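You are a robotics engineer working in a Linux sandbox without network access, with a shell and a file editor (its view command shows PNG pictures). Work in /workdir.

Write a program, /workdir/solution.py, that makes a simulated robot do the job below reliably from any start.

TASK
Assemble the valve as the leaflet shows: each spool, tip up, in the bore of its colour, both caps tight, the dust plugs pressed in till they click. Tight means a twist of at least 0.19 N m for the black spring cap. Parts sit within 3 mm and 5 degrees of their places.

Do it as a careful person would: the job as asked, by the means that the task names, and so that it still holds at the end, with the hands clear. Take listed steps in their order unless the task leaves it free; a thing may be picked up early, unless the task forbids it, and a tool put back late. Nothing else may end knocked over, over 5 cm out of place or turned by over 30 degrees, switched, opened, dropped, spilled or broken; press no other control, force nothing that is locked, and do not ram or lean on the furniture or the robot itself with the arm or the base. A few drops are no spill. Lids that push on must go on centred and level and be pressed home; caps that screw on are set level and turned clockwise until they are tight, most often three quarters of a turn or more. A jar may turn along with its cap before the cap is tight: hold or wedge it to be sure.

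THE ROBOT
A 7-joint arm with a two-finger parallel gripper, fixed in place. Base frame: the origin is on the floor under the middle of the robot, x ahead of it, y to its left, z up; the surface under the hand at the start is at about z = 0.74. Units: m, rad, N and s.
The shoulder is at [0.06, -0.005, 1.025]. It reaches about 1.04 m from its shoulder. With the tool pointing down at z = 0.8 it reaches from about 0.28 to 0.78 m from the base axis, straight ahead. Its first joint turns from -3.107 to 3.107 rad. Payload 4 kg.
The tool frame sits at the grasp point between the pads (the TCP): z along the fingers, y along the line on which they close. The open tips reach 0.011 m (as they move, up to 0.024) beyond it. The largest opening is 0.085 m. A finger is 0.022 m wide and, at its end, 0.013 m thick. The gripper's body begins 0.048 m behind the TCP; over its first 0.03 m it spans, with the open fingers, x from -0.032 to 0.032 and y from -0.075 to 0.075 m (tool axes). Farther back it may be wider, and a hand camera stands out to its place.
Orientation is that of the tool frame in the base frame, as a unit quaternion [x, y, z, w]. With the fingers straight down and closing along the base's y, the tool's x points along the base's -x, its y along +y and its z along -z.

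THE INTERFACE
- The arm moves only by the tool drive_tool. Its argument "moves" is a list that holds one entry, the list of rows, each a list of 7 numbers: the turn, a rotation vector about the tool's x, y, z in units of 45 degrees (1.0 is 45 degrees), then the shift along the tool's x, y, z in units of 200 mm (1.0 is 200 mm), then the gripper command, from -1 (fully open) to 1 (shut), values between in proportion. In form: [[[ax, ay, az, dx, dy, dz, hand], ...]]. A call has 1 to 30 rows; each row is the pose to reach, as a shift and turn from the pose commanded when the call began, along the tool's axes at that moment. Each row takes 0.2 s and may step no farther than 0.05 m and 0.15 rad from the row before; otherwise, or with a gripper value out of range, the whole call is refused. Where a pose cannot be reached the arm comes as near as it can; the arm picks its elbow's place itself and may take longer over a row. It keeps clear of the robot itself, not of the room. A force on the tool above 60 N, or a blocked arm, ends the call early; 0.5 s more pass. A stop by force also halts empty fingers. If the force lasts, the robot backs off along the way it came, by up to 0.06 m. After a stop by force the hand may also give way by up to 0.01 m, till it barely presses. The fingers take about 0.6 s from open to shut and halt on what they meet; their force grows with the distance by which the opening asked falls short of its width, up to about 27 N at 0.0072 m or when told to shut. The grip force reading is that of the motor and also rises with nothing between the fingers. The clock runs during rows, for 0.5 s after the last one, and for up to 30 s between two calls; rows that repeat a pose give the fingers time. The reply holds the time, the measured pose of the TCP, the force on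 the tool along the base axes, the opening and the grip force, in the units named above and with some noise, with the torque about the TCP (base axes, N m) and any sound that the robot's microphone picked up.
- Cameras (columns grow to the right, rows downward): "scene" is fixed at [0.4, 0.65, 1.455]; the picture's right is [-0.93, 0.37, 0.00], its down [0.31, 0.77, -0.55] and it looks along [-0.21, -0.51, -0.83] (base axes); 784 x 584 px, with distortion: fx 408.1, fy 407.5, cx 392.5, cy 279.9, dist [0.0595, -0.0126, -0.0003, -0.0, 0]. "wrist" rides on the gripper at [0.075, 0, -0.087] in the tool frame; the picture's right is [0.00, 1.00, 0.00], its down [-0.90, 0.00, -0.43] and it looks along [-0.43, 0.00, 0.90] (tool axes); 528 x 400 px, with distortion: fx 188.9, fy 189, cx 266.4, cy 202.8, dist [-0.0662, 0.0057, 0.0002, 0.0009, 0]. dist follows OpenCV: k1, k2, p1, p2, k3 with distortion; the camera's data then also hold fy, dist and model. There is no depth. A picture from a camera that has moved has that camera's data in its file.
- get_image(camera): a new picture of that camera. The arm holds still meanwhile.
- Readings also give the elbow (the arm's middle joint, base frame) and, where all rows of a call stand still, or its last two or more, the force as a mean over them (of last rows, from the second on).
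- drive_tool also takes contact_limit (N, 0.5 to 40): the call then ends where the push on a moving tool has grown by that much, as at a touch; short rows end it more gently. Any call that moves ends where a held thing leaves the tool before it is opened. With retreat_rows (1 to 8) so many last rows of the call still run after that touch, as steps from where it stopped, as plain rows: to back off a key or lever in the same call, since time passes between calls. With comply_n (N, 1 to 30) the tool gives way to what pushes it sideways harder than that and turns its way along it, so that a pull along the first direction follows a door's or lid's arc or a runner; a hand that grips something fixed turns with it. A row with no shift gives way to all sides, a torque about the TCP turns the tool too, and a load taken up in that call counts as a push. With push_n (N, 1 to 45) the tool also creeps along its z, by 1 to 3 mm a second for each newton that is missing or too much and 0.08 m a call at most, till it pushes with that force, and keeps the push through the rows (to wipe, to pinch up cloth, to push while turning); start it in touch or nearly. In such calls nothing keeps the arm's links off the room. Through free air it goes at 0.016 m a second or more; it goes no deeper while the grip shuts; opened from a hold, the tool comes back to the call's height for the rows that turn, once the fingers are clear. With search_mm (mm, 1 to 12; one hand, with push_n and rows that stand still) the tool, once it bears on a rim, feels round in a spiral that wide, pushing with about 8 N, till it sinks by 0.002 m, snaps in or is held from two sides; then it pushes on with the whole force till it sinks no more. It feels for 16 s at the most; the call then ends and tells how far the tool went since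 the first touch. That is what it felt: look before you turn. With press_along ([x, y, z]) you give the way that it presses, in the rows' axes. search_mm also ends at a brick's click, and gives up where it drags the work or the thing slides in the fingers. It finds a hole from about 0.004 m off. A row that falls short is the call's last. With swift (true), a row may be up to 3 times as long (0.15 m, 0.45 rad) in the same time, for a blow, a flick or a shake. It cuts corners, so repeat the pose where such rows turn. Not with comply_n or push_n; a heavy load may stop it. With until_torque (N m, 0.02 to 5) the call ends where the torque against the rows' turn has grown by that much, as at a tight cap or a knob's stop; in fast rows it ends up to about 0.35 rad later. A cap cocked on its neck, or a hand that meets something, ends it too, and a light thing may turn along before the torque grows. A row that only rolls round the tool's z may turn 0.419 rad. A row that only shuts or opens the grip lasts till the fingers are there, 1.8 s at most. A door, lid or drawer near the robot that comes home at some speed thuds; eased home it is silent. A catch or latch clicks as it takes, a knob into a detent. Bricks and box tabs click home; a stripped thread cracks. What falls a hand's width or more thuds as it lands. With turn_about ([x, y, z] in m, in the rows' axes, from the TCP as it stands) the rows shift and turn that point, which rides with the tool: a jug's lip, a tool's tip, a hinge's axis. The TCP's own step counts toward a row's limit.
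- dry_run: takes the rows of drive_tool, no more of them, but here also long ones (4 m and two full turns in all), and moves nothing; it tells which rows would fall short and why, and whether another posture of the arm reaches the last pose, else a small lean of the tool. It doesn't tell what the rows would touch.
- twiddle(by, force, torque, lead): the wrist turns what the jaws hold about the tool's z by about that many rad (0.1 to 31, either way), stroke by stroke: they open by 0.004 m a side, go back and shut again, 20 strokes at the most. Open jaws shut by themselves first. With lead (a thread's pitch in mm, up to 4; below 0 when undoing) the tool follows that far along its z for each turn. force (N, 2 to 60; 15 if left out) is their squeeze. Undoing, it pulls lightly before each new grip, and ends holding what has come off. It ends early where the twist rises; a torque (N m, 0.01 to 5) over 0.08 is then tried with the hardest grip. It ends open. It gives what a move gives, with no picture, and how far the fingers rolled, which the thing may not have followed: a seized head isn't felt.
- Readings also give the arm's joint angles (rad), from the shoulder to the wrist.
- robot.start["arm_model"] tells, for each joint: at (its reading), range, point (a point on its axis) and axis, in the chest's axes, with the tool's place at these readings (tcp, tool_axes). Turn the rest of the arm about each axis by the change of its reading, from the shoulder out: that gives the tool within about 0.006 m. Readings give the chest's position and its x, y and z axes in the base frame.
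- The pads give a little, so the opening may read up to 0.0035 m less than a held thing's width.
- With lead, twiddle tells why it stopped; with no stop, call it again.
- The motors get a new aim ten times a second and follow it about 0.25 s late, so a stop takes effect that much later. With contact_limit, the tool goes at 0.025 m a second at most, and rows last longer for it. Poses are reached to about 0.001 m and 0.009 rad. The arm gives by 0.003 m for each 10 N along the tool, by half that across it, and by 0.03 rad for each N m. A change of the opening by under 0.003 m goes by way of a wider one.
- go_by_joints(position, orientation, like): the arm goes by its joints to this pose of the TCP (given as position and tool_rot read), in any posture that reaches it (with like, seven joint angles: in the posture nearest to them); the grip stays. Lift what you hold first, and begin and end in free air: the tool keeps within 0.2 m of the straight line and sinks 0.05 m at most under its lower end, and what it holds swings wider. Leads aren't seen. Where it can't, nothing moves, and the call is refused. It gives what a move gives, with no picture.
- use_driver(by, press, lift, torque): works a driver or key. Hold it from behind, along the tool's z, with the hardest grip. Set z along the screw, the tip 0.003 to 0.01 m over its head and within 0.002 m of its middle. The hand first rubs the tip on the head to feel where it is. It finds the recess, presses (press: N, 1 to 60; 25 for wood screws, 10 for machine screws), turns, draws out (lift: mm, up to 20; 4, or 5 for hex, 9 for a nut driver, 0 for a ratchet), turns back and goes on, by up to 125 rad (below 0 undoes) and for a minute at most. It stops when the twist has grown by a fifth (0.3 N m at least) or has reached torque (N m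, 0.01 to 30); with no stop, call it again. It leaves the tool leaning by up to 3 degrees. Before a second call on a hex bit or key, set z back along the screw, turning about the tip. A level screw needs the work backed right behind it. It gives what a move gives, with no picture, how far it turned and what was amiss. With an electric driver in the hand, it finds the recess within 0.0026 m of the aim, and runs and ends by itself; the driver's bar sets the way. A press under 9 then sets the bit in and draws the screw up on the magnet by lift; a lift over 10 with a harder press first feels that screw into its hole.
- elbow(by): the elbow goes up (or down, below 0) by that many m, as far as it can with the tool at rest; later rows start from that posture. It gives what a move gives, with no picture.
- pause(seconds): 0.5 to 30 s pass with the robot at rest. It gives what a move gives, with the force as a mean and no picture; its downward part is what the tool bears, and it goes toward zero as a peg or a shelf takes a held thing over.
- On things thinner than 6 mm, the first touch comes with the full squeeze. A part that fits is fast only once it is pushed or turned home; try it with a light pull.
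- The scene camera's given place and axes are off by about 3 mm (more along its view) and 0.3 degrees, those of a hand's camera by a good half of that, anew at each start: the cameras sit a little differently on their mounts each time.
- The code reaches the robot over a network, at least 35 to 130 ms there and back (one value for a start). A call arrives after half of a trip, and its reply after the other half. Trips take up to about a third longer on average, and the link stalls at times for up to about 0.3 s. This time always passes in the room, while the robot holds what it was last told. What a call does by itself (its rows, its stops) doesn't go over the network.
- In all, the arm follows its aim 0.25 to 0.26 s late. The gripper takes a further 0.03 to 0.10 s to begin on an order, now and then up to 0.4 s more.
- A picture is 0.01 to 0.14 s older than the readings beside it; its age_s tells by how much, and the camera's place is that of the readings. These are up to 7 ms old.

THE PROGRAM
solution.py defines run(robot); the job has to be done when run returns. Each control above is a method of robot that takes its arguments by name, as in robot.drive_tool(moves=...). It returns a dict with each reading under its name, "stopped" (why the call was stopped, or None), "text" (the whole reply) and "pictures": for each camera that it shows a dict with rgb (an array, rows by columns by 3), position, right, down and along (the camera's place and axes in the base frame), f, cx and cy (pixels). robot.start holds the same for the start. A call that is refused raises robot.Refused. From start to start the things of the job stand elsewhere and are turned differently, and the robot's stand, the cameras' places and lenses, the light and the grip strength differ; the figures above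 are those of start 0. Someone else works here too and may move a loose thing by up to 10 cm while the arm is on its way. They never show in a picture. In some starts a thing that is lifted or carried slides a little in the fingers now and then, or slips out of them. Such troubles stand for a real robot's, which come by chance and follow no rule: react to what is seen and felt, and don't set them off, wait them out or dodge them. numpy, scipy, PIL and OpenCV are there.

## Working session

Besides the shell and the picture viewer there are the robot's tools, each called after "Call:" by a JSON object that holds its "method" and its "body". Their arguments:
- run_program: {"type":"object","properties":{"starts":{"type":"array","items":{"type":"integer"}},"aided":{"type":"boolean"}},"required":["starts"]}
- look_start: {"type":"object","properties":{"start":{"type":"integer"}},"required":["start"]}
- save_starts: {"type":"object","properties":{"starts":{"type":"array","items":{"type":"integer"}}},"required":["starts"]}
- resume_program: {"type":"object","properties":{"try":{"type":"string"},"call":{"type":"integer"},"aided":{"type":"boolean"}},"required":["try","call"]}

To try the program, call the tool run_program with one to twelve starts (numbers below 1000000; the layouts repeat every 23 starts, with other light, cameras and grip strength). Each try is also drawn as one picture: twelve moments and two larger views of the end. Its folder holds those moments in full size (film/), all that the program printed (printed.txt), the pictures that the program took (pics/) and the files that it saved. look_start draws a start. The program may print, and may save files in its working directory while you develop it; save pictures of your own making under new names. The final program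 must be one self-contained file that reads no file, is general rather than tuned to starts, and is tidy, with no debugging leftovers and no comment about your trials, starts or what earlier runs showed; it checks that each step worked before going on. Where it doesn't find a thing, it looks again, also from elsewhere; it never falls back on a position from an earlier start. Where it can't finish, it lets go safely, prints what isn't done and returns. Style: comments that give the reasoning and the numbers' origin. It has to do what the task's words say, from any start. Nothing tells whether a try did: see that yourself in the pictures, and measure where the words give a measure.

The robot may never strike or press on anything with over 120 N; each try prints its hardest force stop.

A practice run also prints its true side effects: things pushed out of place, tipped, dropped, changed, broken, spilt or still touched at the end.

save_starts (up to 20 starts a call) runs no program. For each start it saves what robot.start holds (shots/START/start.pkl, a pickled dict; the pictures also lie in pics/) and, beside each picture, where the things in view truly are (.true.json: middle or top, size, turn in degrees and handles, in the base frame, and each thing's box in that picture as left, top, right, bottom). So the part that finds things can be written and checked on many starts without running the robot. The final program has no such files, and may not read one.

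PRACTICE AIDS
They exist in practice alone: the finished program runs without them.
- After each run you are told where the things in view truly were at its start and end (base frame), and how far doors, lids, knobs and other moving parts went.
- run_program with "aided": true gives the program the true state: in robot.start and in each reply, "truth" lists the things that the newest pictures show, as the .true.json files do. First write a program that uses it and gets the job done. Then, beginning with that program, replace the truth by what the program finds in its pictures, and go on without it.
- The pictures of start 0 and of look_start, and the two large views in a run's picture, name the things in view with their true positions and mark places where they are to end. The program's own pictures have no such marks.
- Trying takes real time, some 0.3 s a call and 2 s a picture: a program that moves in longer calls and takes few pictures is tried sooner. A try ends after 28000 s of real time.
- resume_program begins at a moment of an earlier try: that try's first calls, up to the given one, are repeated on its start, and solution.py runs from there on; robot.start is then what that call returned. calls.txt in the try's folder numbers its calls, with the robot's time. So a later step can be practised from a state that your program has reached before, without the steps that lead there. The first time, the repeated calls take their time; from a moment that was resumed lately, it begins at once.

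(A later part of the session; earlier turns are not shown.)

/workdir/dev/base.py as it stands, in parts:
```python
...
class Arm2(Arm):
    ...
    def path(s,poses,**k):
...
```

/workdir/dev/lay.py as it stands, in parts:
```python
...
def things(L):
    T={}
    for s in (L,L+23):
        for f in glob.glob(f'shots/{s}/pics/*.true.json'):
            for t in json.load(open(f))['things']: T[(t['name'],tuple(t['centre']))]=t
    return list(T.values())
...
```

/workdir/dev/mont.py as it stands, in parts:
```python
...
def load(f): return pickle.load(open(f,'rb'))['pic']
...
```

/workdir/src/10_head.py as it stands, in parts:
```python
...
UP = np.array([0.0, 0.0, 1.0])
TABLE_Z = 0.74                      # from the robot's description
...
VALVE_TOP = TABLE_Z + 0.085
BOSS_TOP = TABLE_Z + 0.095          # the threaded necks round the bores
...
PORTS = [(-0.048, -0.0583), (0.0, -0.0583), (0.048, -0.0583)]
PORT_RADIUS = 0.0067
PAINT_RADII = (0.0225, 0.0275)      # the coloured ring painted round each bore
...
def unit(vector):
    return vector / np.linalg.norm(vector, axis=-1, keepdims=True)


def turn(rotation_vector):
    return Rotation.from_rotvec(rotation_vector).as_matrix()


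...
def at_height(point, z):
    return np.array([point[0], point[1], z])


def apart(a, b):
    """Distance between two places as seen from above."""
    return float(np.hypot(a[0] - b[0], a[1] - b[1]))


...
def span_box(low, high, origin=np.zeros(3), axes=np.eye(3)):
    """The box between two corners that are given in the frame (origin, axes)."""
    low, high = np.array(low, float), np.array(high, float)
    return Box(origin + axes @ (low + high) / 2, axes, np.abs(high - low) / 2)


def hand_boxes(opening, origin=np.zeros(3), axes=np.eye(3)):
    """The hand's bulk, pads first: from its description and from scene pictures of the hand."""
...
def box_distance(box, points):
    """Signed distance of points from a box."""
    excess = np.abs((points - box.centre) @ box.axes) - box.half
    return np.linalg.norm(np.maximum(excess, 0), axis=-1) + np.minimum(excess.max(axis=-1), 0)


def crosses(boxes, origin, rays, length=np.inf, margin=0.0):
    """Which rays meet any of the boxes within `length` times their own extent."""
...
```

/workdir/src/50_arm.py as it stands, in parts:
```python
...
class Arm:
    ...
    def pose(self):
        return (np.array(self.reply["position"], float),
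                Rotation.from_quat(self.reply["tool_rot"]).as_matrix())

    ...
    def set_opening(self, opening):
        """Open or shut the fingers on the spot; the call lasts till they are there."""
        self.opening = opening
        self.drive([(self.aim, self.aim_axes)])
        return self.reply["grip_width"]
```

```bash
cd /workdir && cat dev/v1.py dev/geom1.py dev/lay.py && python3 dev/mont.py view/a.png 3 1 - runs/011_start18/00[0-5]*.pkl
```

```text
import sys,json; sys.path.insert(0,'dev')
from base import *
from mont import mont
np.set_printoptions(suppress=True,precision=3,linewidth=200)
def proj(p,X):
    Y=(X-p['position'])@camR(p).T; z=np.maximum(Y[...,2],1e-3); x=Y[...,0]/z; y=Y[...,1]/z; r2=x*x+y*y; k1,k2,p1,p2,k3=p['dist']
    s=1+r2*(k1+r2*(k2+r2*k3)); u=p['f']*(x*s+2*p1*x*y+p2*(r2+2*x*x))+p['cx']; v=p['fy']*(y*s+p1*(r2+2*y*y)+2*p2*x*y)+p['cy']
    bad=r2>4.5; return np.where(bad,-1e4,u),np.where(bad,-1e4,v)
def findvalve(p):
    im=p['rgb'].astype(np.float32); g=im.sum(2); w=np.median(im[g>np.percentile(g,55)],0); n=im/w
    st=0.002; xs=np.arange(-0.2,0.95,st); ys=np.arange(-0.9,0.9,st); X=np.stack([*np.meshgrid(xs,ys,indexing='ij'),np.full((len(xs),len(ys)),0.825)],-1)
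    u,v=proj(p,X); r=cv2.remap(n,u.astype(np.float32),v.astype(np.float32),cv2.INTER_LINEAR,borderValue=(1,1,1))
    yb=((r[...,0]+r[...,1])/2-r[...,2])/(r.sum(2)/3+0.15)
    d=np.hypot(*np.mgrid[-18:19,-18:19])*st
    ann=np.abs(d-0.025)<0.0022; sur=(np.abs(d-0.019)<0.002)|(np.abs(d-0.032)<0.002)
    K=(ann/ann.sum()-sur/sur.sum()).astype(np.float32); c=cv2.filter2D(yb,-1,K)
    best=(0,)
    def peaks(c):
        m=(c==cv2.dilate(c,np.ones((9,9))))&(c>0.03); I=np.argwhere(m); I=I[np.argsort(-c[m])[:15]]; return [(c[i,j],X[i,j,:2]) for i,j in I]
    al=[]
    for sb,b in peaks(-c):
        for sy,y in peaks(c):
            if abs(np.linalg.norm(b-y)-0.08)<0.006: al.append((float(min(sb,sy)),sb,sy,b,y))
    al.sort(key=lambda t:-t[0]); return al
if __name__=='__main__':
  V={}
  for s in range(40):
    d=pickle.load(open(f'shots/{s}/start.pkl','rb')); o=[]
    for c in ('scene','wrist'):
        al=findvalve(d['pictures'][c])
        if al:
            sc,sb,sy,b,y=al[0]; m=(b+y)/2; o.append(f"{c} {sb:.2f} {sy:.2f} 2nd {al[1][0] if len(al)>1 else 0:.2f} {m} {np.degrees(np.arctan2(*(y-b)[::-1])):.0f}")
            if sc>V.get(s%23,(0,))[0]: V[s%23]=(sc,b,y)
        else: o.append(c+' none')
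    print(s,' | '.join(o))
  pickle.dump(V,open('dev/valves.pkl','wb'))
import sys,glob; sys.path.insert(0,'dev')
from base import *
from mont import load,mont
from scipy.optimize import least_squares
from scipy.ndimage import map_coordinates
P=[load(f) for f in sorted(glob.glob('runs/004_start0/01[1-7]_*.pkl'))]
def corr(p,c):
    q=dict(p); R=camR(p); q['position']=np.array(p['position'])+R.T@c[:3]
    R2=Rot.from_rotvec(c[3:]).as_matrix()@R; q['right'],q['down'],q['along']=R2; return q
def feat(p,k):
    im=p['rgb'].astype(np.float32)
    if k=='y': return (im[...,0]+im[...,1])/2-im[...,2]
    if k=='b': return im[...,2]-(im[...,0]+im[...,1])/2
    return im.mean(2)
def edges(p,F,c,r,sign,w,thr):
    a=np.linspace(0,2*np.pi,72,endpoint=False); u=np.c_[np.cos(a),np.sin(a),0*a]
    x=project(p,c+r*u); n=project(p,c+(r+1e-4)*u)-x; t=np.roll(x,-1,0)-np.roll(x,1,0); t/=np.linalg.norm(t,axis=1)[:,None]
    nn=np.c_[t[:,1],-t[:,0]]; nn*=np.sign((nn*n).sum(1))[:,None]
    s=np.arange(-w,w+.01,.25); pts=x[:,None]+s[None,:,None]*nn[:,None]
    v=map_coordinates(F,[pts[...,1],pts[...,0]],order=3,mode='nearest')
    g=sign*(v[:,4:]-v[:,:-4]); s2=s[2:-2]; j=g.argmax(1); out=[]
    for i in range(len(a)):
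        if 0<j[i]<len(s2)-1 and g[i,j[i]]>thr and x[i,1]<228:
            y0,y1,y2=g[i,j[i]-1:j[i]+2]; out.append(x[i]+nn[i]*(s2[j[i]]+.25*.5*(y0-y2)/(y0-2*y1+y2)))
    return np.array(out).reshape(-1,2)
def blob(p,k):
    F=feat(p,k); m=(F>30).astype(np.uint8); return m
z=0.82
b=onplane(P[3],[(283,150)],z)[0]; y=onplane(P[4],[(205,182)],z)[0]
print(b,y,np.linalg.norm(b-y))
H=[onplane(P[0],[(uv[0]/1.6-528,uv[1]/1.6-290)],z)[0] for uv in [(1206,708),(1274,715),(1341,721)]]
C=[[*b,0.029],[*b,0.0235],[*y,0.029],[*y,0.0235]]+[[*h,0.0068] for h in H]+[[b[0],b[1],0.832,0.0115],[y[0],y[1],0.832,0.0115]]
C=np.array(C); kinds=['b','b','y','y','g','g','g','g','g']; sg=[-1,1,-1,1,1,1,1,1,1]; cal=np.zeros(6)
for it in range(5):
    obs=[]
    for i,p in enumerate(P):
        q=corr(p,cal)
        for j in range(len(C)):
            e=edges(q,feat(p,kinds[j]),C[j,:3],C[j,3],sg[j],4 if it<2 else 2.5,8)
            if len(e)>15: obs.append((i,j,e))
    def res(x):
        cal=x[:6]; C=x[6:].reshape(-1,4); o=[]; Q=[corr(p,cal) for p in P]
        for i,j,e in obs:
            X=onplane(Q[i],e,C[j,2]); o.append((np.linalg.norm(X[:,:2]-C[j,:2],axis=1)-C[j,3])*1e3)
        o=np.concatenate(o); o=np.sign(o)*0.2*np.sqrt(np.log1p((o/0.2)**2))
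        return np.concatenate([o,cal[:3]/0.002*0.7,cal[3:]/0.003*0.7])
    r=least_squares(res,np.r_[cal,C.ravel()],x_scale=1e-3); cal=r.x[:6]; C=r.x[6:].reshape(-1,4)
print(cal*1e3); print(np.round(C*1e3,2)); print(np.median(abs(r.fun)))
m=(C[0,:2]+C[2,:2])/2; u=C[2,:2]-C[0,:2]; print(np.linalg.norm(u)); u/=np.linalg.norm(u); v=np.array([-u[1],u[0]])
print(np.round(np.c_[(C[:,:2]-m)@u,(C[:,:2]-m)@v]*1e3,2))
def loc(X): return np.round(np.array([(X[:2]-m)@u,(X[:2]-m)@v,X[2]])*1e3,1)
Q=[corr(p,cal) for p in P]
def px(uv,col,row): return (uv[0]/1.6-528*col,uv[1]/1.6-290*row)
for uv in [(1168,674),(1383,698),(1352,829),(1173,814)]: print(loc(onplane(Q[0],[px(uv,1,1)],C[0,2])[0]))
for uv in [(1286,1089),(1455,1232)]: print(loc(onplane(Q[2],[px(uv,1,2)],C[0,2])[0]))
print('foot',loc(triang([(Q[2],px((1322,1080),1,2)),(Q[3],px((322,1571),0,3))])),loc(triang([(Q[2],px((1408,1155),1,2)),(Q[3],px((430,1519),0,3))])))
print('bolt',loc(triang([(Q[2],px((1328,1107),1,2)),(Q[3],px((346,1580),0,3))])))
pickle.dump((cal,C),open('dev/geom1.pkl','wb'))
import sys,json,pickle,glob; sys.path.insert(0,'dev')
import numpy as np,cv2
V=pickle.load(open('dev/valves.pkl','rb'))
def things(L):
    T={}
    for s in (L,L+23):
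        for f in glob.glob(f'shots/{s}/pics/*.true.json'):
            for t in json.load(open(f))['things']: T[(t['name'],tuple(t['centre']))]=t
    return list(T.values())
if __name__=='__main__':
  im=np.full((750,1600,3),255,np.uint8); P=lambda u,v:(int(800+u*1500),int(400-v*1500))
  cv2.rectangle(im,P(-.075,.031),P(.075,-.079),(0,0,0)); cv2.rectangle(im,P(-.099,.015),P(.099,-.062),(0,0,0))
  col={'red':(0,0,220),'ora':(0,140,255),'gre':(0,150,0),'bla':(0,0,0),'blu':(255,0,0),'yel':(0,200,200)}
  for L in range(23):
    _,b,y=V[L]; m=(b+y)/2; a=np.round(np.arctan2(*(y-b)[::-1])/(np.pi/4))*np.pi/4; u=np.array([np.cos(a),np.sin(a)]); v=np.array([-u[1],u[0]]); T=things(L); o=[]
    for t in T:
        c=np.array(t['centre'][:2])-m; c=(c@u,c@v)
        if t['name'][:3] in col: cv2.circle(im,P(*c),int(t['size'][0]*750),col[t['name'][:3]],1,cv2.LINE_AA); cv2.putText(im,str(L),(P(*c)[0]-8,P(*c)[1]+4),0,.4,col[t['name'][:3]])
        r=np.hypot(t['centre'][0]-.06,t['centre'][1])
        if r>0.70: o.append(f"{t['name'].split()[0]}:{r:.3f}")
    sh=np.array([.06,0])-m; cv2.drawMarker(im,P(sh@u,max(sh@v,-.22)),(128,128,128))
    print(L,len(T),'bore r %.3f'%max(np.hypot(*(b-[.06,0])),np.hypot(*(y-[.06,0]))),' '.join(o))
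  cv2.imwrite('view/a.png',im)
```

View /workdir/view/a.png

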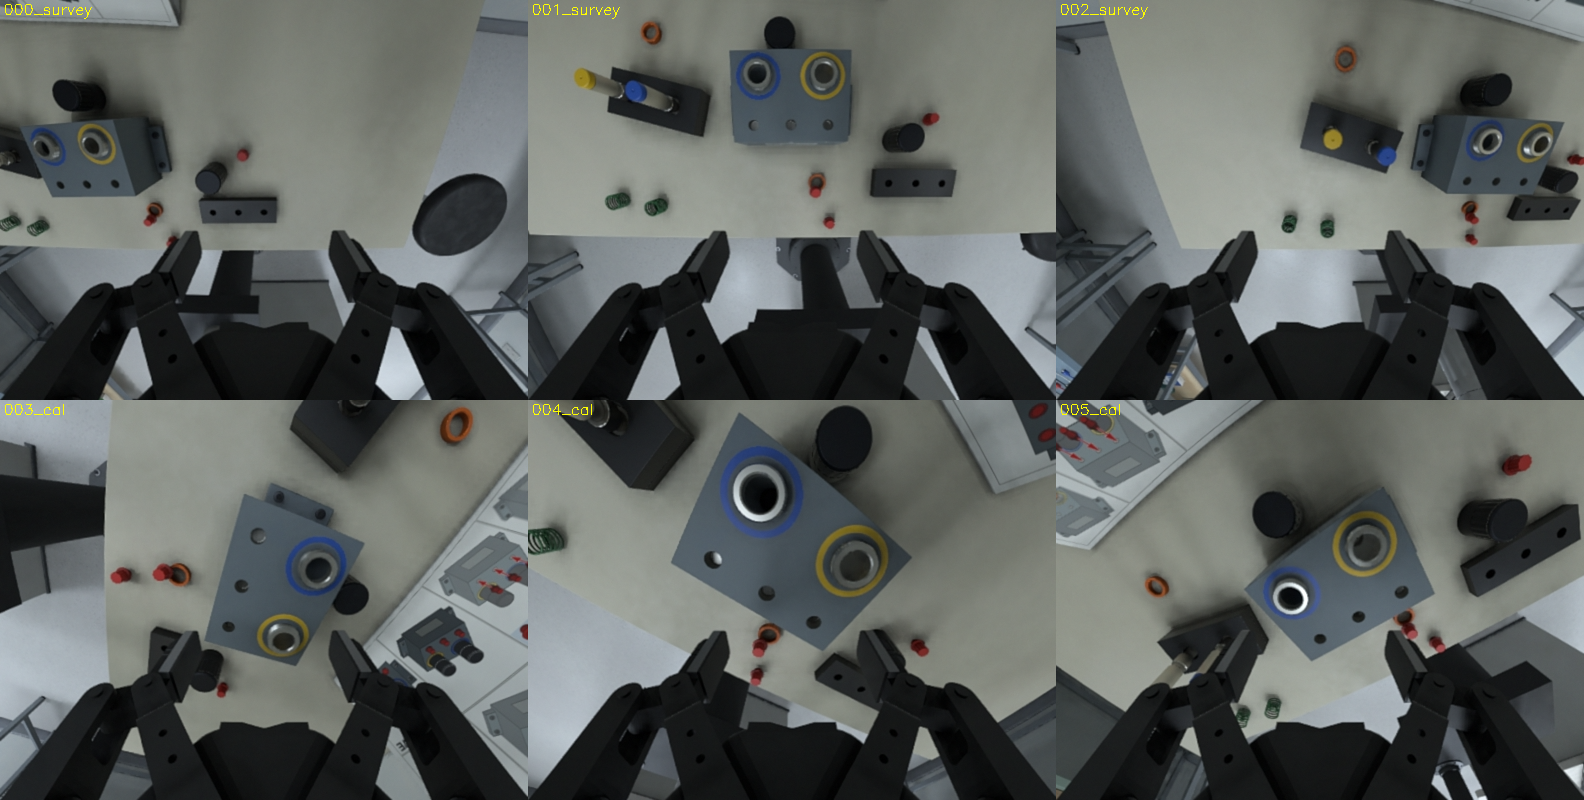

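```bash
cd /workdir && ls runs/007_start0/*.pkl runs/009_start0/*.pkl | xargs -n1 basename | tr '\n' ' ' && python3 dev/mont.py view/a.png 4 2 165,100,365,300 runs/007_start0/*grip*.pkl runs/007_start0/*over*.pkl runs/009_start0/*.pkl; python3 - <<'E'
import sys; sys.path.insert(0,'dev')
from lay import *
from collections import Counter
print(Counter((t['name'],tuple(t['foot_top_z']),t['tilt']) for L in range(23) for t in things(L)))
E
```

```text
000_blue_look.pkl 001_blue_grip.pkl 002_ins.pkl 003_done.pkl 004_yellow_look.pkl 005_yellow_grip.pkl 006_ins.pkl 007_done.pkl 008_ring_look.pkl 009_ring_grip.pkl 010_over.pkl 011_ins.pkl 012_done.pkl 013_ring_look.pkl 014_ring_grip.pkl 015_over.pkl 016_ins.pkl 017_search.pkl 018_done.pkl 019_spring_look.pkl 020_spring_grip.pkl 021_over.pkl 022_ins.pkl 023_done.pkl 024_spring_look.pkl 025_spring_grip.pkl 026_over.pkl 027_ins.pkl 028_done.pkl 029_cap_look.pkl 030_cap_grip.pkl 031_over.pkl 032_ins.pkl 000_tw.pkl 001_tw.pkl 002_plug_look.pkl 003_plug_grip.pkl 004_over.pkl 005_in.pkl Counter({('red dust plug', (0.74, 0.765), 0): 71, ('green spring', (0.74, 0.77), 0): 50, ('orange wiper ring', (0.74, 0.749), 0): 49, ('black spring cap', (0.74, 0.795), 0): 48, ('blue-tipped spool', (0.753, 0.853), 0): 26, ('yellow-tipped spool', (0.753, 0.853), 0): 25, ('dust plug rack', (0.74, 0.758), 0): 18, ('graded spool pallet', (0.74, 0.775), 0): 8, ('red dust plug', (0.736, 0.764), 100): 1, ('red dust plug', (0.749, 0.774), 0): 1})
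```

View /workdir/view/a.png

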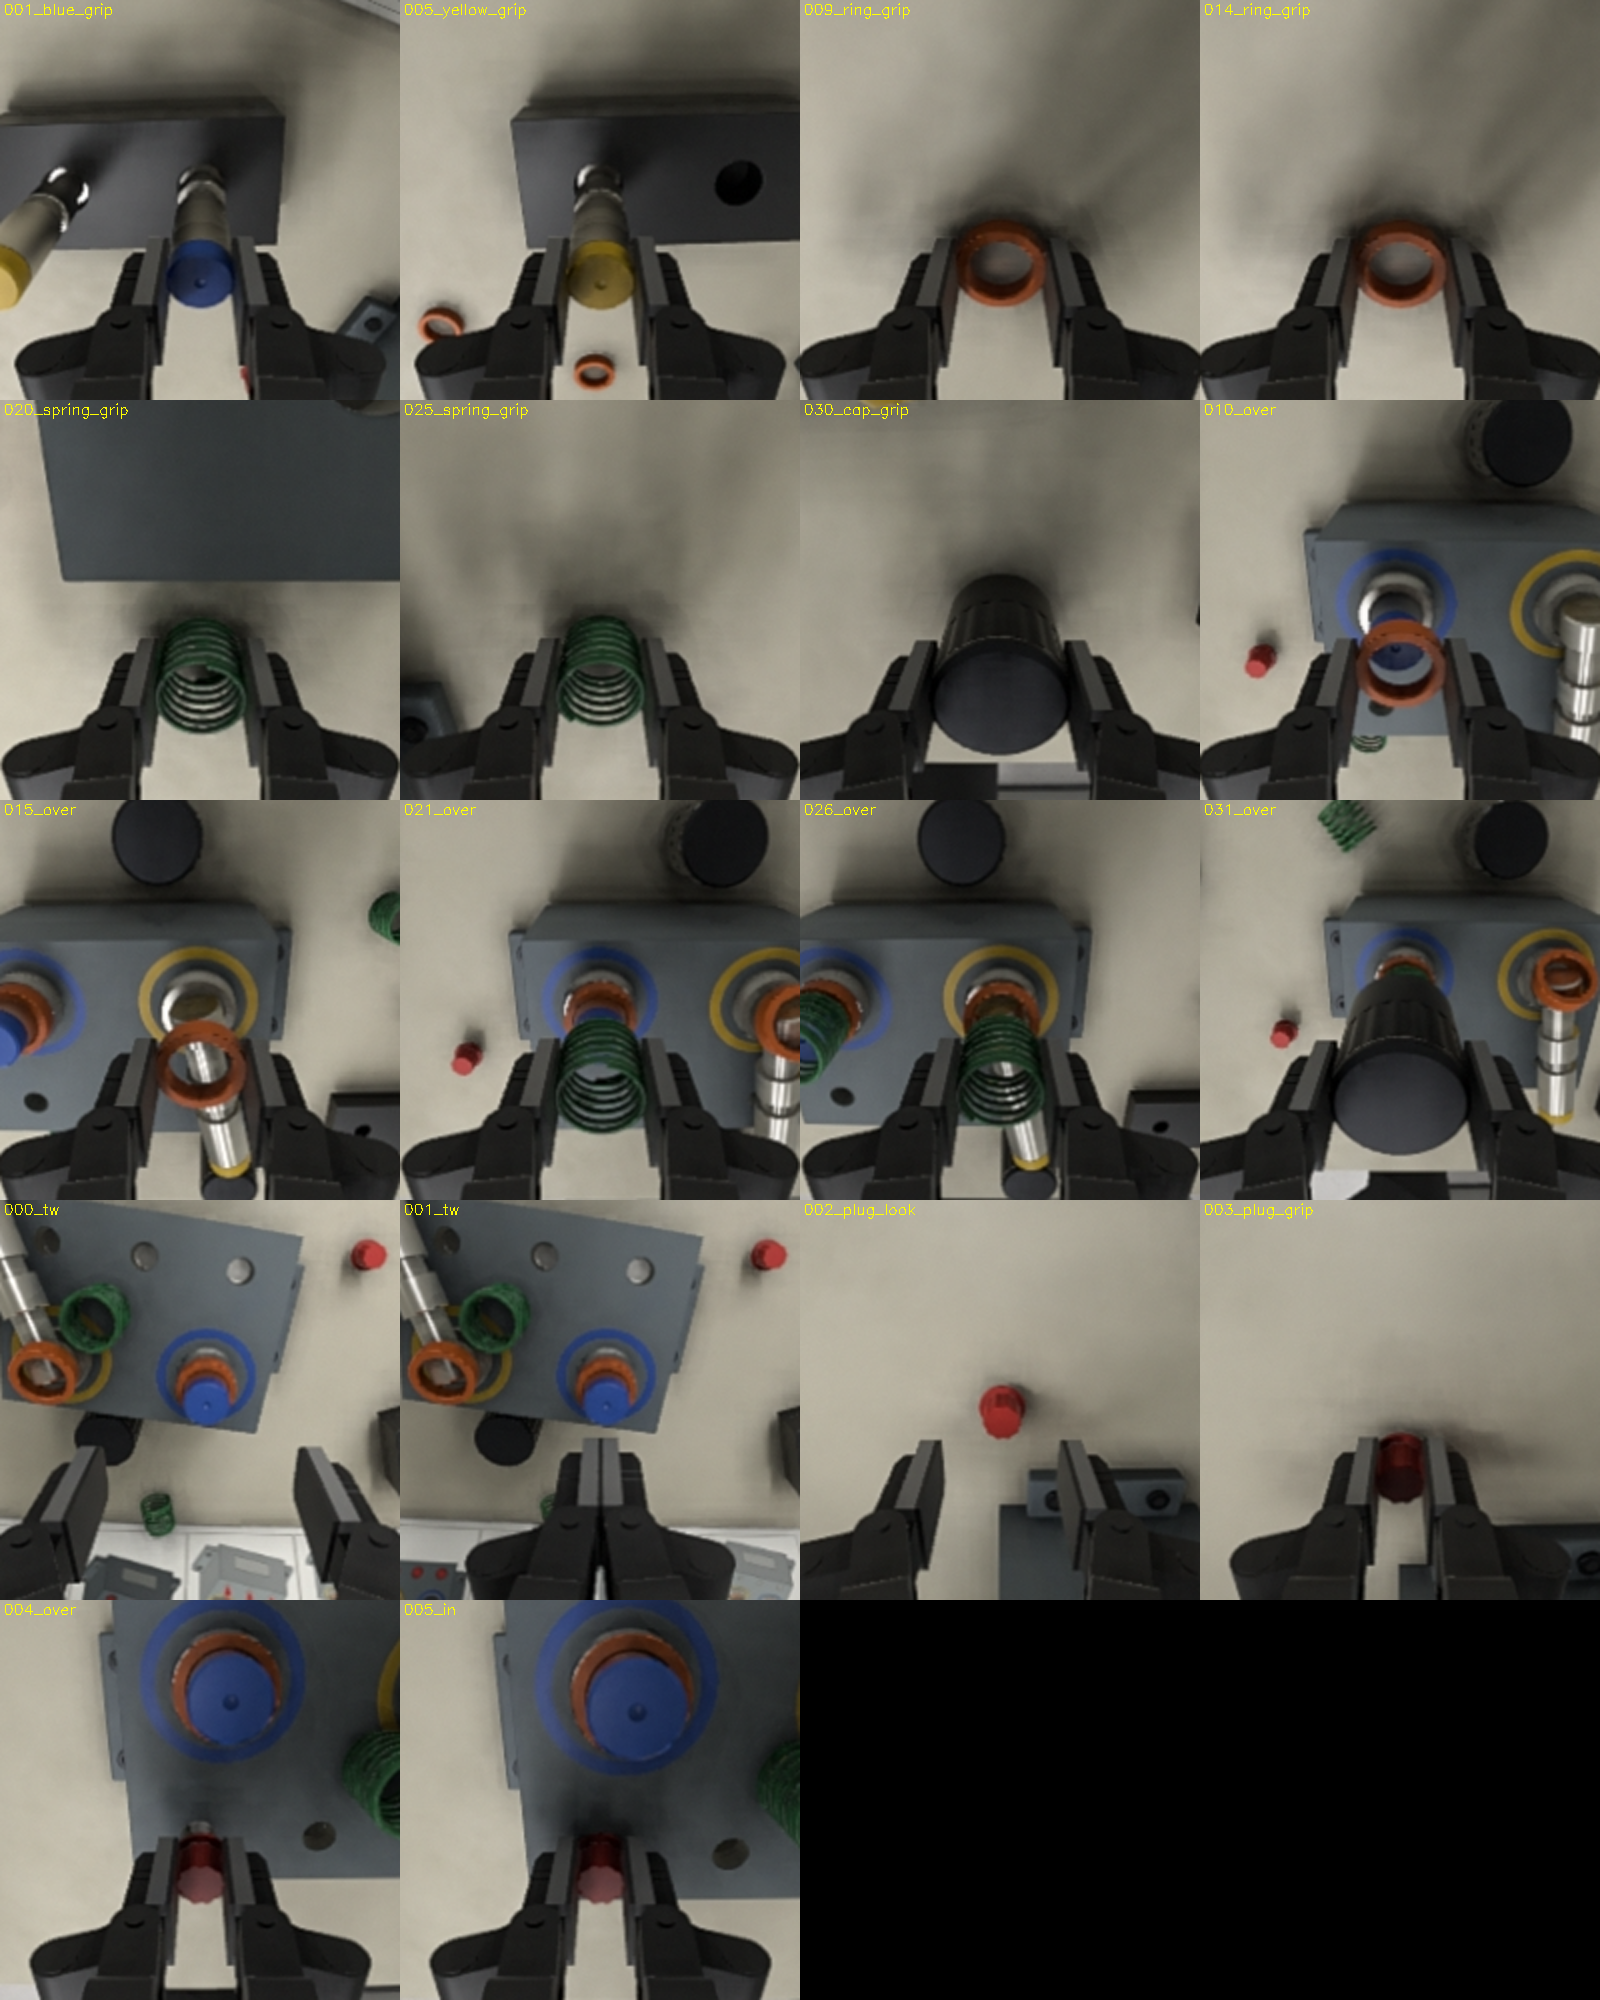

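```bash
cd /workdir && cat > src/20_view.py <<'E'
# ---------------------------------------------------------------------------- pictures

# Hue (degrees), its tolerance, and the least saturation, once the table counts as white.
# Blue needs more saturation than the valve's blue-grey paint has (0.3).
HUES = {"red": (-6, 16, 0.28), "orange": (22, 12, 0.28), "yellow": (50, 15, 0.28),
        "green": (143, 38, 0.17), "blue": (226, 22, 0.42)}
BLACK_BELOW = 0.40                  # black plastic has under 0.3 of the table's brightness


def ramp(value, middle, width):
    return np.clip(0.5 + (value - middle) / width, 0, 1)


def sample(image, pixels, outside=0.0):
    """The image's values at pixels (column, row) of any array shape."""
    places = [pixels[..., 1], pixels[..., 0]]
    return map_coordinates(image, places, order=1, cval=outside, output=np.float32)


class View:
    """One picture with its camera, and the hand as it stood in it."""

    def __init__(self, picture, hand=(), mount=np.zeros(6)):
        self.given = (np.array(picture["position"], float),
                      np.array([picture[name] for name in ("right", "down", "along")], float).T)
        self.lens = np.array([[picture["f"], 0, picture["cx"]],
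                              [0, picture.get("fy", picture["f"]), picture["cy"]], [0, 0, 1]])
        self.dist = np.array(picture.get("dist", np.zeros(5)), float)
        self.hand = list(hand)
        self.remount(mount)
        # The table fills most of the brighter half, so dividing by it removes cast and exposure.
        rgb = np.asarray(picture["rgb"], np.float32)
        level = rgb.sum(axis=2)
        self.rgb = rgb / np.median(rgb[level >= np.percentile(level, 55)], axis=0)
        self.hsv = cv2.cvtColor(cv2.GaussianBlur(self.rgb, (0, 0), 0.5), cv2.COLOR_RGB2HSV)
        self.tints = {}

    def remount(self, mount):
        """Correct the camera's given place and axes by a shift and a turn in its own frame."""
        origin, axes = self.given
        self.origin, self.axes = origin + axes @ mount[:3], axes @ turn(mount[3:])

    def project(self, points):
        x, y, depth = np.moveaxis((points - self.origin) @ self.axes, -1, 0)
        x, y = x / np.maximum(depth, 1e-4), y / np.maximum(depth, 1e-4)
        k1, k2, p1, p2, k3 = self.dist
        r2 = x * x + y * y
        # The lens model folds back far outside the picture; it is held at the corners' value.
        held = np.minimum(r2, 4.0)
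        gain = 1 + held * (k1 + held * (k2 + held * k3))
        flat = np.stack([x * gain + 2 * p1 * x * y + p2 * (held + 2 * x * x),
                         y * gain + 2 * p2 * x * y + p1 * (held + 2 * y * y)], axis=-1)
        flat = np.where(r2[..., None] < 9.0, flat, 9.0)
        return flat * np.diag(self.lens)[:2] + self.lens[:2, 2]

    def shows(self, points, blockers=(), margin=0.001):
        """Which points lie in the picture with neither the hand nor a blocker before them."""
        pixels = self.project(points)
        inside = np.all((pixels > 3) & (pixels < np.array(self.rgb.shape[1::-1]) - 4), axis=-1)
        inside[inside] = ~crosses([*self.hand, *blockers], self.origin,
                                  points[inside] - self.origin, 1.0, margin)
        return inside

    def tint(self, colour):
        """How surely each pixel has the colour, from 0 to 1, in light and in shade alike."""
        if colour not in self.tints:
            hue, saturation, value = cv2.split(self.hsv)
            saturation = saturation * value / (value + 0.02)        # grain colours the darkest spots
            if colour == "black":
                sure = ramp(-value, -BLACK_BELOW, 0.2) * ramp(-saturation, -0.45, 0.1)
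            else:
                middle, tolerance, least = HUES[colour]
                off = np.abs((hue - middle + 180) % 360 - 180)
                sure = ramp(-off, -tolerance, 5) * ramp(saturation, least, 0.14)
            self.tints[colour] = sure.astype(np.float32)
        return self.tints[colour]

    def edges(self, pixels, normals, colour, window):
        """Distance along each normal to the edge of something of that colour, or nan.

        The colour only chooses among the edges.  Their place is the peak of the plain
        gradient, which blur and shade don't move.  With no colour the strongest one is taken.
        """
        steps = np.arange(-window - 3, window + 3.1, 0.5)
        line = pixels[:, None] + steps[:, None] * normals[:, None]
        profile = np.stack([sample(self.rgb[..., c], line) for c in range(3)], axis=-1)
        slope = np.linalg.norm(profile[:, 6:-4] - profile[:, 4:-6], axis=-1)
        before, here, after = slope[:, :-2], slope[:, 1:-1], slope[:, 2:]
        score = np.where((here >= before) & (here > after) & (here > 0.025), np.sqrt(here), 0)
        if colour:
            tint = sample(self.tint(colour), line)
            within = np.maximum(tint[:, 2:-10], tint[:, 4:-8])          # 2 and 1 px inside
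            beyond = (tint[:, 9:-3] + tint[:, 12:]) / 2                 # 1.5 and 3 px outside
            score = score * np.where(within - beyond > 0.3, within - beyond, 0)
        rows, best = np.arange(len(pixels)), score.argmax(axis=1)
        a, b, c = before[rows, best], here[rows, best], after[rows, best]
        offsets = steps[6:-6][best] + 0.25 * (a - c) / np.minimum(a - 2 * b + c, -1e-6)
        return np.where(score[rows, best] > 0, offsets, np.nan)


E
cat > src/30_fit.py <<'E'
# ---------------------------------------------------------------------------- outlines

# Each kind of part: its colour, and its profile as convex pieces of (height, radius) from the
# foot up, taken from close pictures.
Kind = namedtuple("Kind", "name colour pieces height radius hole")
RING = Kind("wiper ring", "orange", [[(0, 0.0155), (0.009, 0.0155)]], 0.009, 0.0155, 0.0115)
SPRING = Kind("spring", "green", [[(0, 0.0135), (0.001, 0.0145), (0.029, 0.0145), (0.030, 0.0135)]],
              0.030, 0.0145, 0)
CAP = Kind("spring cap", "black", [[(0, 0.021), (0.020, 0.021)],
                                   [(0.015, 0.022), (0.053, 0.022), (0.055, 0.020)]], 0.055, 0.022, 0)
PLUG = Kind("dust plug", "red", [[(0, 0.0065), (0.008, 0.0065)], [(0.008, 0.0105), (0.010, 0.0105)],
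                                 [(0.010, 0.008), (0.025, 0.008)]], 0.025, 0.0105, 0)
SPOOLS = {colour: Kind(f"{colour} spool", colour, [[(0.092, 0.011), (0.100, 0.011)]], 0.100, 0.011, 0)
          for colour in BORES}

CIRCLE = np.array([[np.cos(a), np.sin(a), 0] for a in np.linspace(0, 2 * np.pi, 48, endpoint=False)])
EDGE_NOISE = 0.6                    # px; three times an edge's scatter, as neighbours err alike


def axes_round(axis):
    """Any frame whose z is `axis`."""
    first = unit(np.cross(axis, [0, 1, 0] if abs(axis[1]) < 0.9 else [1, 0, 0]))
    return np.stack([first, np.cross(axis, first), axis], axis=1)


def rim(foot, axis, profile):
    """Points on the circles of a profile."""
    local = np.concatenate([CIRCLE * radius + UP * height for height, radius in profile])
    return foot + local @ axes_round(axis).T


def contour(view, points):
    """The outline of the points' hull: places on it, their pixels, and outward normals."""
    pixels = view.project(points)
    corners = cv2.convexHull(pixels.astype(np.float32), returnPoints=False)[:, 0]
    loop = np.append(corners, corners[0])
    along = np.append(0, np.cumsum(np.linalg.norm(np.diff(pixels[loop], axis=0), axis=1)))
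    marks = np.linspace(0, along[-1], int(np.clip(along[-1] / 1.5, 16, 120)), endpoint=False)
    places = np.stack([np.interp(marks, along, column) for column in points[loop].T], axis=1)
    pixels = view.project(places)
    tangents = np.roll(pixels, -1, axis=0) - np.roll(pixels, 1, axis=0) + 1e-9
    normals = unit(tangents[:, ::-1] * [1, -1])
    outward = np.sign(np.sum(normals * (pixels - pixels.mean(axis=0))))
    return places, pixels, normals * outward


def depth_in(outline, pixels):
    """How many px each pixel lies inside a contour."""
    _, border, normals = outline
    return np.min(np.sum((border[None] - pixels[:, None]) * normals[None], axis=2), axis=1)


def silhouette(view, kind, foot, axis):
    """Places on a part's outline in a view and their normals, which point away from the part."""
    pieces = [contour(view, rim(foot, axis, piece)) for piece in kind.pieces]
    places, normals = [], []
    for piece in pieces:
        free = np.all([depth_in(other, piece[1]) < 0.1 for other in pieces], axis=0)
        places.append(piece[0][free])
        normals.append(piece[2][free])
    if kind.hole:
        # One looks through where the upper and the lower opening overlap.
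        ends = [contour(view, rim(foot, axis, [(height, kind.hole)])) for height in (0, kind.height)]
        for end, other in (ends, ends[::-1]):
            free = depth_in(other, end[1]) > 0
            places.append(end[0][free])
            normals.append(-end[2][free])
    return np.concatenate(places), np.concatenate(normals)


def adjust(misfit, values, spread):
    """One robust least-squares step on values whose prior is 0 +- spread.

    `misfit` gives px; edges that are far off (other things' edges) lose their weight.
    """
    start = misfit(values)
    slopes = np.stack([(misfit(values + 1e-5 * step) - start) / 1e-5
                       for step in np.eye(len(values))], axis=1)
    change = np.zeros(len(values))
    for tolerance in (4, 2, 1, 0.7, 0.5, 0.5, 0.5):
        weights = 1 / (1 + ((start + slopes @ change) / tolerance) ** 2) / EDGE_NOISE ** 2
        weighted = slopes.T * weights
        change = -np.linalg.solve(weighted @ slopes + np.diag(spread ** -2.0),
                                  weighted @ start + values / spread ** 2)
    return values + change


class Part:
    """A part's place: the middle of its foot, and its axis from there to its top."""

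    def __init__(self, kind, foot, axis=UP):
        self.kind, self.foot, self.axis = kind, np.array(foot, float), np.array(axis, float)
        self.match = 0.0            # share of the outline in sight that lay on edges of its colour
        self.seen = 0.0             # how much outline was in sight, in whole outlines

    def at(self, height):
        return self.foot + height * self.axis

    @property
    def middle(self):
        return self.at(self.kind.height / 2)


def fit_part(views, guess, spread, frame=np.eye(3), pivot=None, blockers=(), windows=(5, 3, 2)):
    """Lay a part's outline on the edges in the views.

    `spread` tells how far the guess may be off: three shifts along the axes of `frame` and three
    turns about them through `pivot`.  The outline may also swell by a fraction of a pixel.
    """
    pivot = guess.middle if pivot is None else pivot
    spread = np.append(np.maximum(spread, 1e-6), 0.3)
    values = np.zeros(7)

    def moved(points, values):
        return pivot + frame @ values[:3] + (points - pivot) @ turn(frame @ values[3:6]).T

    def misfit(values):
        return np.concatenate([np.sum((view.project(moved(places, values)) - edges) * normals, axis=1)
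                               + values[6] for view, places, normals, edges in found])

    def posed():
        foot, top = moved(np.array([guess.foot, guess.at(1.0)]), values)
        return Part(guess.kind, foot, top - foot)

    for window in windows:
        part, found, seen, count = posed(), [], 0.0, 0
        for view in views:
            if np.any(np.abs(view.project(part.middle) - view.lens[:2, 2]) > 1.2 * view.lens[:2, 2]):
                continue
            places, normals = silhouette(view, part.kind, part.foot, part.axis)
            clear = view.shows(places, blockers)
            seen, count = seen + clear.mean(), count + clear.sum()
            places, normals = places[clear], normals[clear]
            pixels = view.project(places)
            offsets = view.edges(pixels, normals, part.kind.colour, window)
            good = np.isfinite(offsets)
            unmoved = pivot + (places - pivot - frame @ values[:3]) @ turn(frame @ values[3:6])
            found.append((view, unmoved[good], normals[good],
                          (pixels + offsets[:, None] * normals)[good]))
        if sum(len(entry[1]) for entry in found) < 6:
            part.seen = seen
            return part
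        values = adjust(misfit, values, spread)
    part = posed()
    part.match, part.seen = np.sum(np.abs(misfit(values)) < 0.8) / count, seen
    return part


E
cat > src/40_valve.py <<'E'
# ---------------------------------------------------------------------------- the valve

class Valve:
    """Where the valve stands.  `side` is 1 if the ports lie right of the line blue to yellow."""

    def __init__(self, middle, yaw, side=1):
        self.middle, self.yaw, self.side = at_height(middle, 0.0), yaw, side
        self.axes = turn(yaw * UP) * [1, side, 1]

    def place(self, u, v, z):
        return self.middle + np.stack(np.broadcast_arrays(u, v, z), axis=-1) @ self.axes.T

    def local(self, points):
        return (points - self.middle) @ self.axes

    def boxes(self):
        """The body and its two feet with their bolts."""
        return [span_box(low, high, self.middle, self.axes) for low, high in (
            ((-0.075, -0.079, TABLE_Z), (0.075, 0.031, VALVE_TOP)),
            ((-0.099, -0.062, TABLE_Z), (0.099, 0.015, TABLE_Z + 0.014)))]


def peaks(score, least, spacing):
    """Indices of the local maxima over `least`, the best first."""
    top = (score == cv2.dilate(score, np.ones((spacing, spacing)))) & (score > least)
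    return [tuple(index) for index in np.argwhere(top)[np.argsort(-score[top])]]


def spot_valve(view):
    """(score, valve) for the best pair of a blue and a yellow ring at the valve's height."""
    grid = np.stack(np.broadcast_arrays(*np.ogrid[-0.3:1.0:0.002, -0.9:0.9:0.002], VALVE_TOP), axis=-1)
    red, green, blue = cv2.split(view.rgb)
    yellowness = ((red + green) / 2 - blue) / (view.rgb.mean(axis=2) + 0.15)
    radius = np.hypot(*np.mgrid[-18:19, -18:19]) * 0.002
    paint = np.abs(radius - np.mean(PAINT_RADII)) < 0.0022
    beside = np.abs(np.abs(radius - 0.0255) - 0.0065) < 0.002
    score = cv2.filter2D(sample(yellowness, view.project(grid)), -1,
                         paint / paint.sum() - beside / beside.sum())
    best = (0.0, None)
    for first in peaks(-score, 0.03, 9)[:15]:
        for second in peaks(score, 0.03, 9)[:15]:
            span, both = grid[second] - grid[first], min(-score[first], score[second])
            if abs(np.linalg.norm(span) - 0.080) < 0.006 and both > best[0]:
                best = (both, Valve(grid[first] + span / 2, np.arctan2(span[1], span[0])))
    return best


def fit_valve(views, guess, mount, windows=(5, 3, 2, 2)):
    """Fit the valve's place and the hand camera's mount together to the rings and ports.

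    Views from several places and headings tell the two apart.  Returns the valve, the mount
    and the share of the marks in sight that lay on edges.
    """
    marks = [(BORES[colour], radius, colour, outward)
             for colour in BORES for radius, outward in zip(PAINT_RADII, (-1, 1))]
    marks += [(port, PORT_RADIUS, None, 1) for port in PORTS]
    spread = np.array([0.002] * 3 + [0.003] * 3 + [0.02, 0.02, 0.1])    # the mount's is as described
    values = np.append(mount, np.zeros(3))

    def posed(values):
        for view in views:
            view.remount(values[:6])
        return Valve(guess.middle + [*values[6:8], 0], guess.yaw + values[8], guess.side)

    def misfit(values):
        valve = posed(values)
        return np.concatenate([np.sum((view.project(valve.place(*local.T)) - edges) * normals, axis=1)
                               for view, local, normals, edges in found])

    for window in windows:
        valve, found, count = posed(values), [], 0
        for view in views:
            necks = [contour(view, rim(valve.place(*bore, VALVE_TOP), UP,
                                       [(0, 0.019), (BOSS_TOP - VALVE_TOP, 0.017)]))
                     for bore in BORES.values()]
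            for centre, radius, colour, outward in marks:
                places, pixels, normals = contour(
                    view, rim(valve.place(*centre, VALVE_TOP), UP, [(0, radius)]))
                clear = view.shows(places) & np.all([depth_in(n, pixels) < -1 for n in necks], axis=0)
                offsets = view.edges(pixels, outward * normals, colour, window)
                good = clear & np.isfinite(offsets) & (colour is not None or window < 3)
                count += clear.sum()
                found.append((view, valve.local(places[good]), normals[good],
                              (pixels + outward * offsets[:, None] * normals)[good]))
        values = adjust(misfit, values, spread)
    match = np.sum(np.abs(misfit(values)) < 0.8) / max(count, 1)
    return posed(values), values[:6], match


E
cat > dev/lib.py <<'E'
import glob,pickle,sys,time,json
sys.path.insert(0,'/workdir/dev')
exec(''.join(open(f).read() for f in sorted(glob.glob('/workdir/src/*.py'))))
from mont import mont
np.set_printoptions(suppress=True,precision=2,linewidth=200)
def mkview(f,mount=np.zeros(6)):
    d=pickle.load(open(f,'rb')); r=d['r']; p=np.array(r['position']); R=Rotation.from_quat(r['tool_rot']).as_matrix()
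    v=View(d['pic'],hand_boxes(r['grip_width'],p,R),mount); v.raw=d['pic']['rgb']; v.truth=d.get('truth') or r.get('truth'); v.tcp=p; v.R=R; v.r=r; return v
def crop(v,centre,half,sc,pts=(),text=''):
    c=np.round(centre).astype(int); im=cv2.copyMakeBorder(np.ascontiguousarray(v.raw[:,:,::-1]),300,300,300,300,0); c=np.clip(c,-200,700)
    im=cv2.resize(im[c[1]+300-half:c[1]+300+half,c[0]+300-half:c[0]+300+half],None,fx=sc,fy=sc,interpolation=cv2.INTER_CUBIC)
    for P,col in pts:
        for p in P:
            if np.all(np.isfinite(p)): cv2.circle(im,tuple(int(x*16) for x in (p-c+half+.5)*sc-.5),14,col,-1,cv2.LINE_AA,4)
    cv2.putText(im,text,(2,12),0,.4,(0,255,255)); return im
def drawpart(v,part,half=40,sc=4,text='',blockers=(),dots=True):
    pl,n=silhouette(v,part.kind,part.foot,part.axis); px=v.project(pl); ok=v.shows(pl,blockers); o=v.edges(px,n,part.kind.colour,2)
    return crop(v,px.mean(0),half,sc,[(px[ok],(255,255,0)),((px+o[:,None]*n)[ok],(255,0,255))] if dots else [],text)
E
cat > dev/t1.py <<'E'
exec(open('dev/lib.py').read())
out={}
for s in (18,11,10,14,6,16):
    V=[mkview(f) for f in sorted(glob.glob(f'runs/011_start{s}/00*.pkl'))]
    t=time.time(); sc,g=spot_valve(V[1]); t1=time.time()
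    v,m,q=fit_valve(V[3:],g,np.zeros(6)); t2=time.time()
    print(s,'%.2f'%sc,g.middle[:2]*1e3,v.middle[:2]*1e3,'%.2f'%np.degrees(v.yaw),m*1e3,'%.2f'%q,'%.2f %.2f'%(t1-t,t2-t1))
    v2,m2,q=fit_valve(V,v,m); print('   all',v2.middle[:2]*1e3,'%.2f'%np.degrees(v2.yaw),m2*1e3,'%.2f'%q)
    for k in range(3,7):
        v3,m3,q=fit_valve(V[:k]+V[k+1:],v,m); print('     -%d'%k,(v3.middle-v2.middle)[:2]*1e3,'%.2f'%np.degrees(v3.yaw-v2.yaw),(m3-m2)*1e3,'%.2f'%q)
    print('   other side',fit_valve(V[3:],Valve(g.middle,g.yaw,-1),np.zeros(6))[2])
    out[s]=(v2.middle,v2.yaw,m2)
pickle.dump(out,open('dev/cal011.pkl','wb'))
E
python3 dev/t1.py
```

```text
18 0.51 [650. 122.] [650. 122.] -90.00 [0. 0. 0. 0. 0. 0.] 0.00 0.38 0.83
   all [650. 122.] -90.00 [0. 0. 0. 0. 0. 0.] 0.00
     -3 [0. 0.] 0.00 [0. 0. 0. 0. 0. 0.] 0.00
     -4 [0. 0.] 0.00 [0. 0. 0. 0. 0. 0.] 0.00
     -5 [0. 0.] 0.00 [0. 0. 0. 0. 0. 0.] 0.00
     -6 [0. 0.] 0.00 [0. 0. 0. 0. 0. 0.] 0.00
   other side 0.0
11 0.52 [ 648. -180.] [ 648. -180.] -90.00 [0. 0. 0. 0. 0. 0.] 0.00 0.30 0.85
   all [ 648. -180.] -90.00 [0. 0. 0. 0. 0. 0.] 0.00
     -3 [0. 0.] 0.00 [0. 0. 0. 0. 0. 0.] 0.00
     -4 [0. 0.] 0.00 [0. 0. 0. 0. 0. 0.] 0.00
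     -5 [0. 0.] 0.00 [0. 0. 0. 0. 0. 0.] 0.00
     -6 [0. 0.] 0.00 [0. 0. 0. 0. 0. 0.] 0.00
   other side 0.0
10 0.51 [515. 259.] [515. 259.] -45.00 [0. 0. 0. 0. 0. 0.] 0.00 0.30 0.85
   all [515. 259.] -45.00 [0. 0. 0. 0. 0. 0.] 0.00
     -3 [0. 0.] 0.00 [0. 0. 0. 0. 0. 0.] 0.00
     -4 [0. 0.] 0.00 [0. 0. 0. 0. 0. 0.] 0.00
     -5 [0. 0.] 0.00 [0. 0. 0. 0. 0. 0.] 0.00
     -6 [0. 0.] 0.00 [0. 0. 0. 0. 0. 0.] 0.00
   other side 0.0
14 0.51 [406. 438.] [406. 438.] -45.00 [0. 0. 0. 0. 0. 0.] 0.00 0.28 0.85
   all [406. 438.] -45.00 [0. 0. 0. 0. 0. 0.] 0.00
     -3 [0. 0.] 0.00 [0. 0. 0. 0. 0. 0.] 0.00
     -4 [0. 0.] 0.00 [0. 0. 0. 0. 0. 0.] 0.00
     -5 [0. 0.] 0.00 [0. 0. 0. 0. 0. 0.] 0.00
     -6 [0. 0.] 0.00 [0. 0. 0. 0. 0. 0.] 0.00
   other side 0.0
6 0.54 [500. 172.] [500. 172.] -90.00 [0. 0. 0. 0. 0. 0.] 0.00 0.22 0.52
   all [500. 172.] -90.00 [0. 0. 0. 0. 0. 0.] 0.00
     -3 [0. 0.] 0.00 [0. 0. 0. 0. 0. 0.] 0.00
     -4 [0. 0.] 0.00 [0. 0. 0. 0. 0. 0.] 0.00
     -5 [0. 0.] 0.00 [0. 0. 0. 0. 0. 0.] 0.00
     -6 [0. 0.] 0.00 [0. 0. 0. 0. 0. 0.] 0.00
   other side 0.0
16 0.55 [409. 581.] [409. 581.] -45.00 [0. 0. 0. 0. 0. 0.] 0.00 0.22 0.51
   all [409. 581.] -45.00 [0. 0. 0. 0. 0. 0.] 0.00
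     -3 [0. 0.] 0.00 [0. 0. 0. 0. 0. 0.] 0.00
     -4 [0. 0.] 0.00 [0. 0. 0. 0. 0. 0.] 0.00
     -5 [0. 0.] 0.00 [0. 0. 0. 0. 0. 0.] 0.00
     -6 [0. 0.] 0.00 [0. 0. 0. 0. 0. 0.] 0.00
   other side 0.0
```

```bash
cd /workdir && python3 - <<'E'
s=open('src/20_view.py').read()
s=s.replace("""        self.hand = list(hand)
        self.remount(mount)
""","""        self.remount(mount)
        self.hand = [box for box in hand if box_distance(box, self.origin) > 0.01]   # not its own case
""")
open('src/20_view.py','w').write(s)
E
python3 dev/t1.py
```

```text
18 0.51 [650. 122.] [649.61 119.46] -89.85 [ 1.23 -0.71 -1.48 -6.68  1.61 -1.2 ] 0.96 0.33 0.80
   all [649.62 119.37] -90.00 [ 1.13 -0.92 -1.42 -7.78  1.93  1.89] 0.96
     -3 [ 0.05 -0.06] -0.01 [ 0.03 -0.06 -0.    0.03  0.03  0.07] 0.95
     -4 [-0.03  0.06] -0.00 [ 0.09  0.11  0.17  0.49 -0.31 -0.08] 0.95
     -5 [ 0.03 -0.02] 0.01 [ 0.02  0.06 -0.03  0.21 -0.03  0.08] 0.96
     -6 [-0.07  0.07] -0.00 [-0.12 -0.05 -0.04 -0.42  0.09  0.08] 0.96
   other side 0.8162729658792651
11 0.52 [ 648. -180.] [ 648.53 -179.3 ] -89.75 [-0.73 -1.53 -1.81 -5.69 -0.6  -5.88] 0.96 0.32 0.93
   all [ 648.48 -179.45] -90.05 [-1.23 -0.9  -1.68 -1.67  1.77  0.5 ] 0.96
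     -3 [ 0.02 -0.07] 0.02 [0.03 0.01 0.06 0.43 0.07 0.03] 0.95
     -4 [-0.03  0.03] -0.02 [ 0.11  0.   -0.01 -0.11 -0.33 -0.03] 0.95
     -5 [ 0.05 -0.01] 0.02 [ 0.06  0.09 -0.06  0.3  -0.1   0.06] 0.96
     -6 [-0.08  0.09] -0.00 [-0.16 -0.03  0.03 -0.21  0.16  0.14] 0.96
   other side 0.8010416666666667
10 0.51 [515. 259.] [515.59 260.19] -44.96 [ 0.16 -1.44 -1.39 -1.49 -0.49 -4.03] 0.97 0.28 0.94
   all [515.62 260.19] -45.00 [ 0.16 -1.77 -1.43 -3.43 -0.6  -3.12] 0.96
     -3 [-0.02  0.01] 0.02 [-0.01 -0.02 -0.02 -0.2  -0.01 -0.01] 0.96
     -4 [-0.01 -0.01] -0.02 [ 0.02 -0.05  0.   -0.27 -0.03  0.03] 0.96
     -5 [ 0.01 -0.02] -0.00 [-0.01  0.04  0.03  0.13  0.02  0.13] 0.96
     -6 [0.02 0.04] 0.00 [ 0.03 -0.06 -0.03 -0.12 -0.12 -0.04] 0.96
   other side 0.8240546218487395
14 0.51 [406. 438.] [409.68 437.31] -45.13 [ 2.1  -0.96 -1.36 -1.99  0.13  2.68] 0.97 0.28 0.78
   all [409.59 437.34] -45.00 [ 1.87 -0.77 -1.22 -0.8   1.65  0.9 ] 0.96
     -3 [ 0.05 -0.07] 0.01 [ 0.06 -0.05 -0.01 -0.13  0.13 -0.02] 0.96
     -4 [-0.02  0.12] -0.03 [-0.01  0.5   0.22  2.33 -0.07 -0.25] 0.96
     -5 [-0.06 -0.04] -0.00 [-0.06 -0.07  0.09 -0.15  0.1  -0.04] 0.96
     -6 [0.   0.05] 0.01 [ 0.01 -0.09 -0.06 -0.31 -0.12 -0.03] 0.96
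   other side 0.8552562070787111
6 0.54 [500. 172.] [499.61 169.19] -90.09 [ 2.23 -0.23  0.19 -3.13  1.45 -1.15] 0.97 0.22 0.55
   all [499.61 169.25] -90.01 [ 2.18 -0.26  0.13 -3.4   1.91 -2.34] 0.96
     -3 [-0.02 -0.02] 0.02 [ 0.02 -0.03 -0.03 -0.25  0.06 -0.02] 0.96
     -4 [0.03 0.06] -0.01 [ 0.01  0.27  0.09  1.21 -0.08 -0.09] 0.95
     -5 [-0.03 -0.  ] -0.01 [-0.02 -0.02  0.04 -0.03  0.03  0.01] 0.96
     -6 [0.04 0.03] 0.01 [ 0.03 -0.07 -0.06 -0.25 -0.14 -0.05] 0.96
   other side 0.8160919540229885
16 0.55 [409. 581.] [408.77 579.51] -45.21 [ 0.39 -0.72  1.56 -4.79  2.71  2.8 ] 0.96 0.21 0.69
   all [408.69 579.59] -45.03 [ 0.59 -0.57  1.59 -3.93  1.92 -0.76] 0.97
     -3 [0.   0.05] 0.00 [-0.04 -0.01 -0.01  0.09 -0.04  0.07] 0.96
     -4 [-0.01  0.01] -0.01 [ 0.03  0.05  0.01  0.22 -0.1  -0.04] 0.96
     -5 [-0.06  0.  ] 0.00 [-0.02 -0.09  0.02 -0.23  0.02 -0.13] 0.97
     -6 [ 0.08 -0.09] -0.00 [ 0.1   0.17  0.05  0.57  0.01 -0.06] 0.97
   other side 0.814756671899529
```

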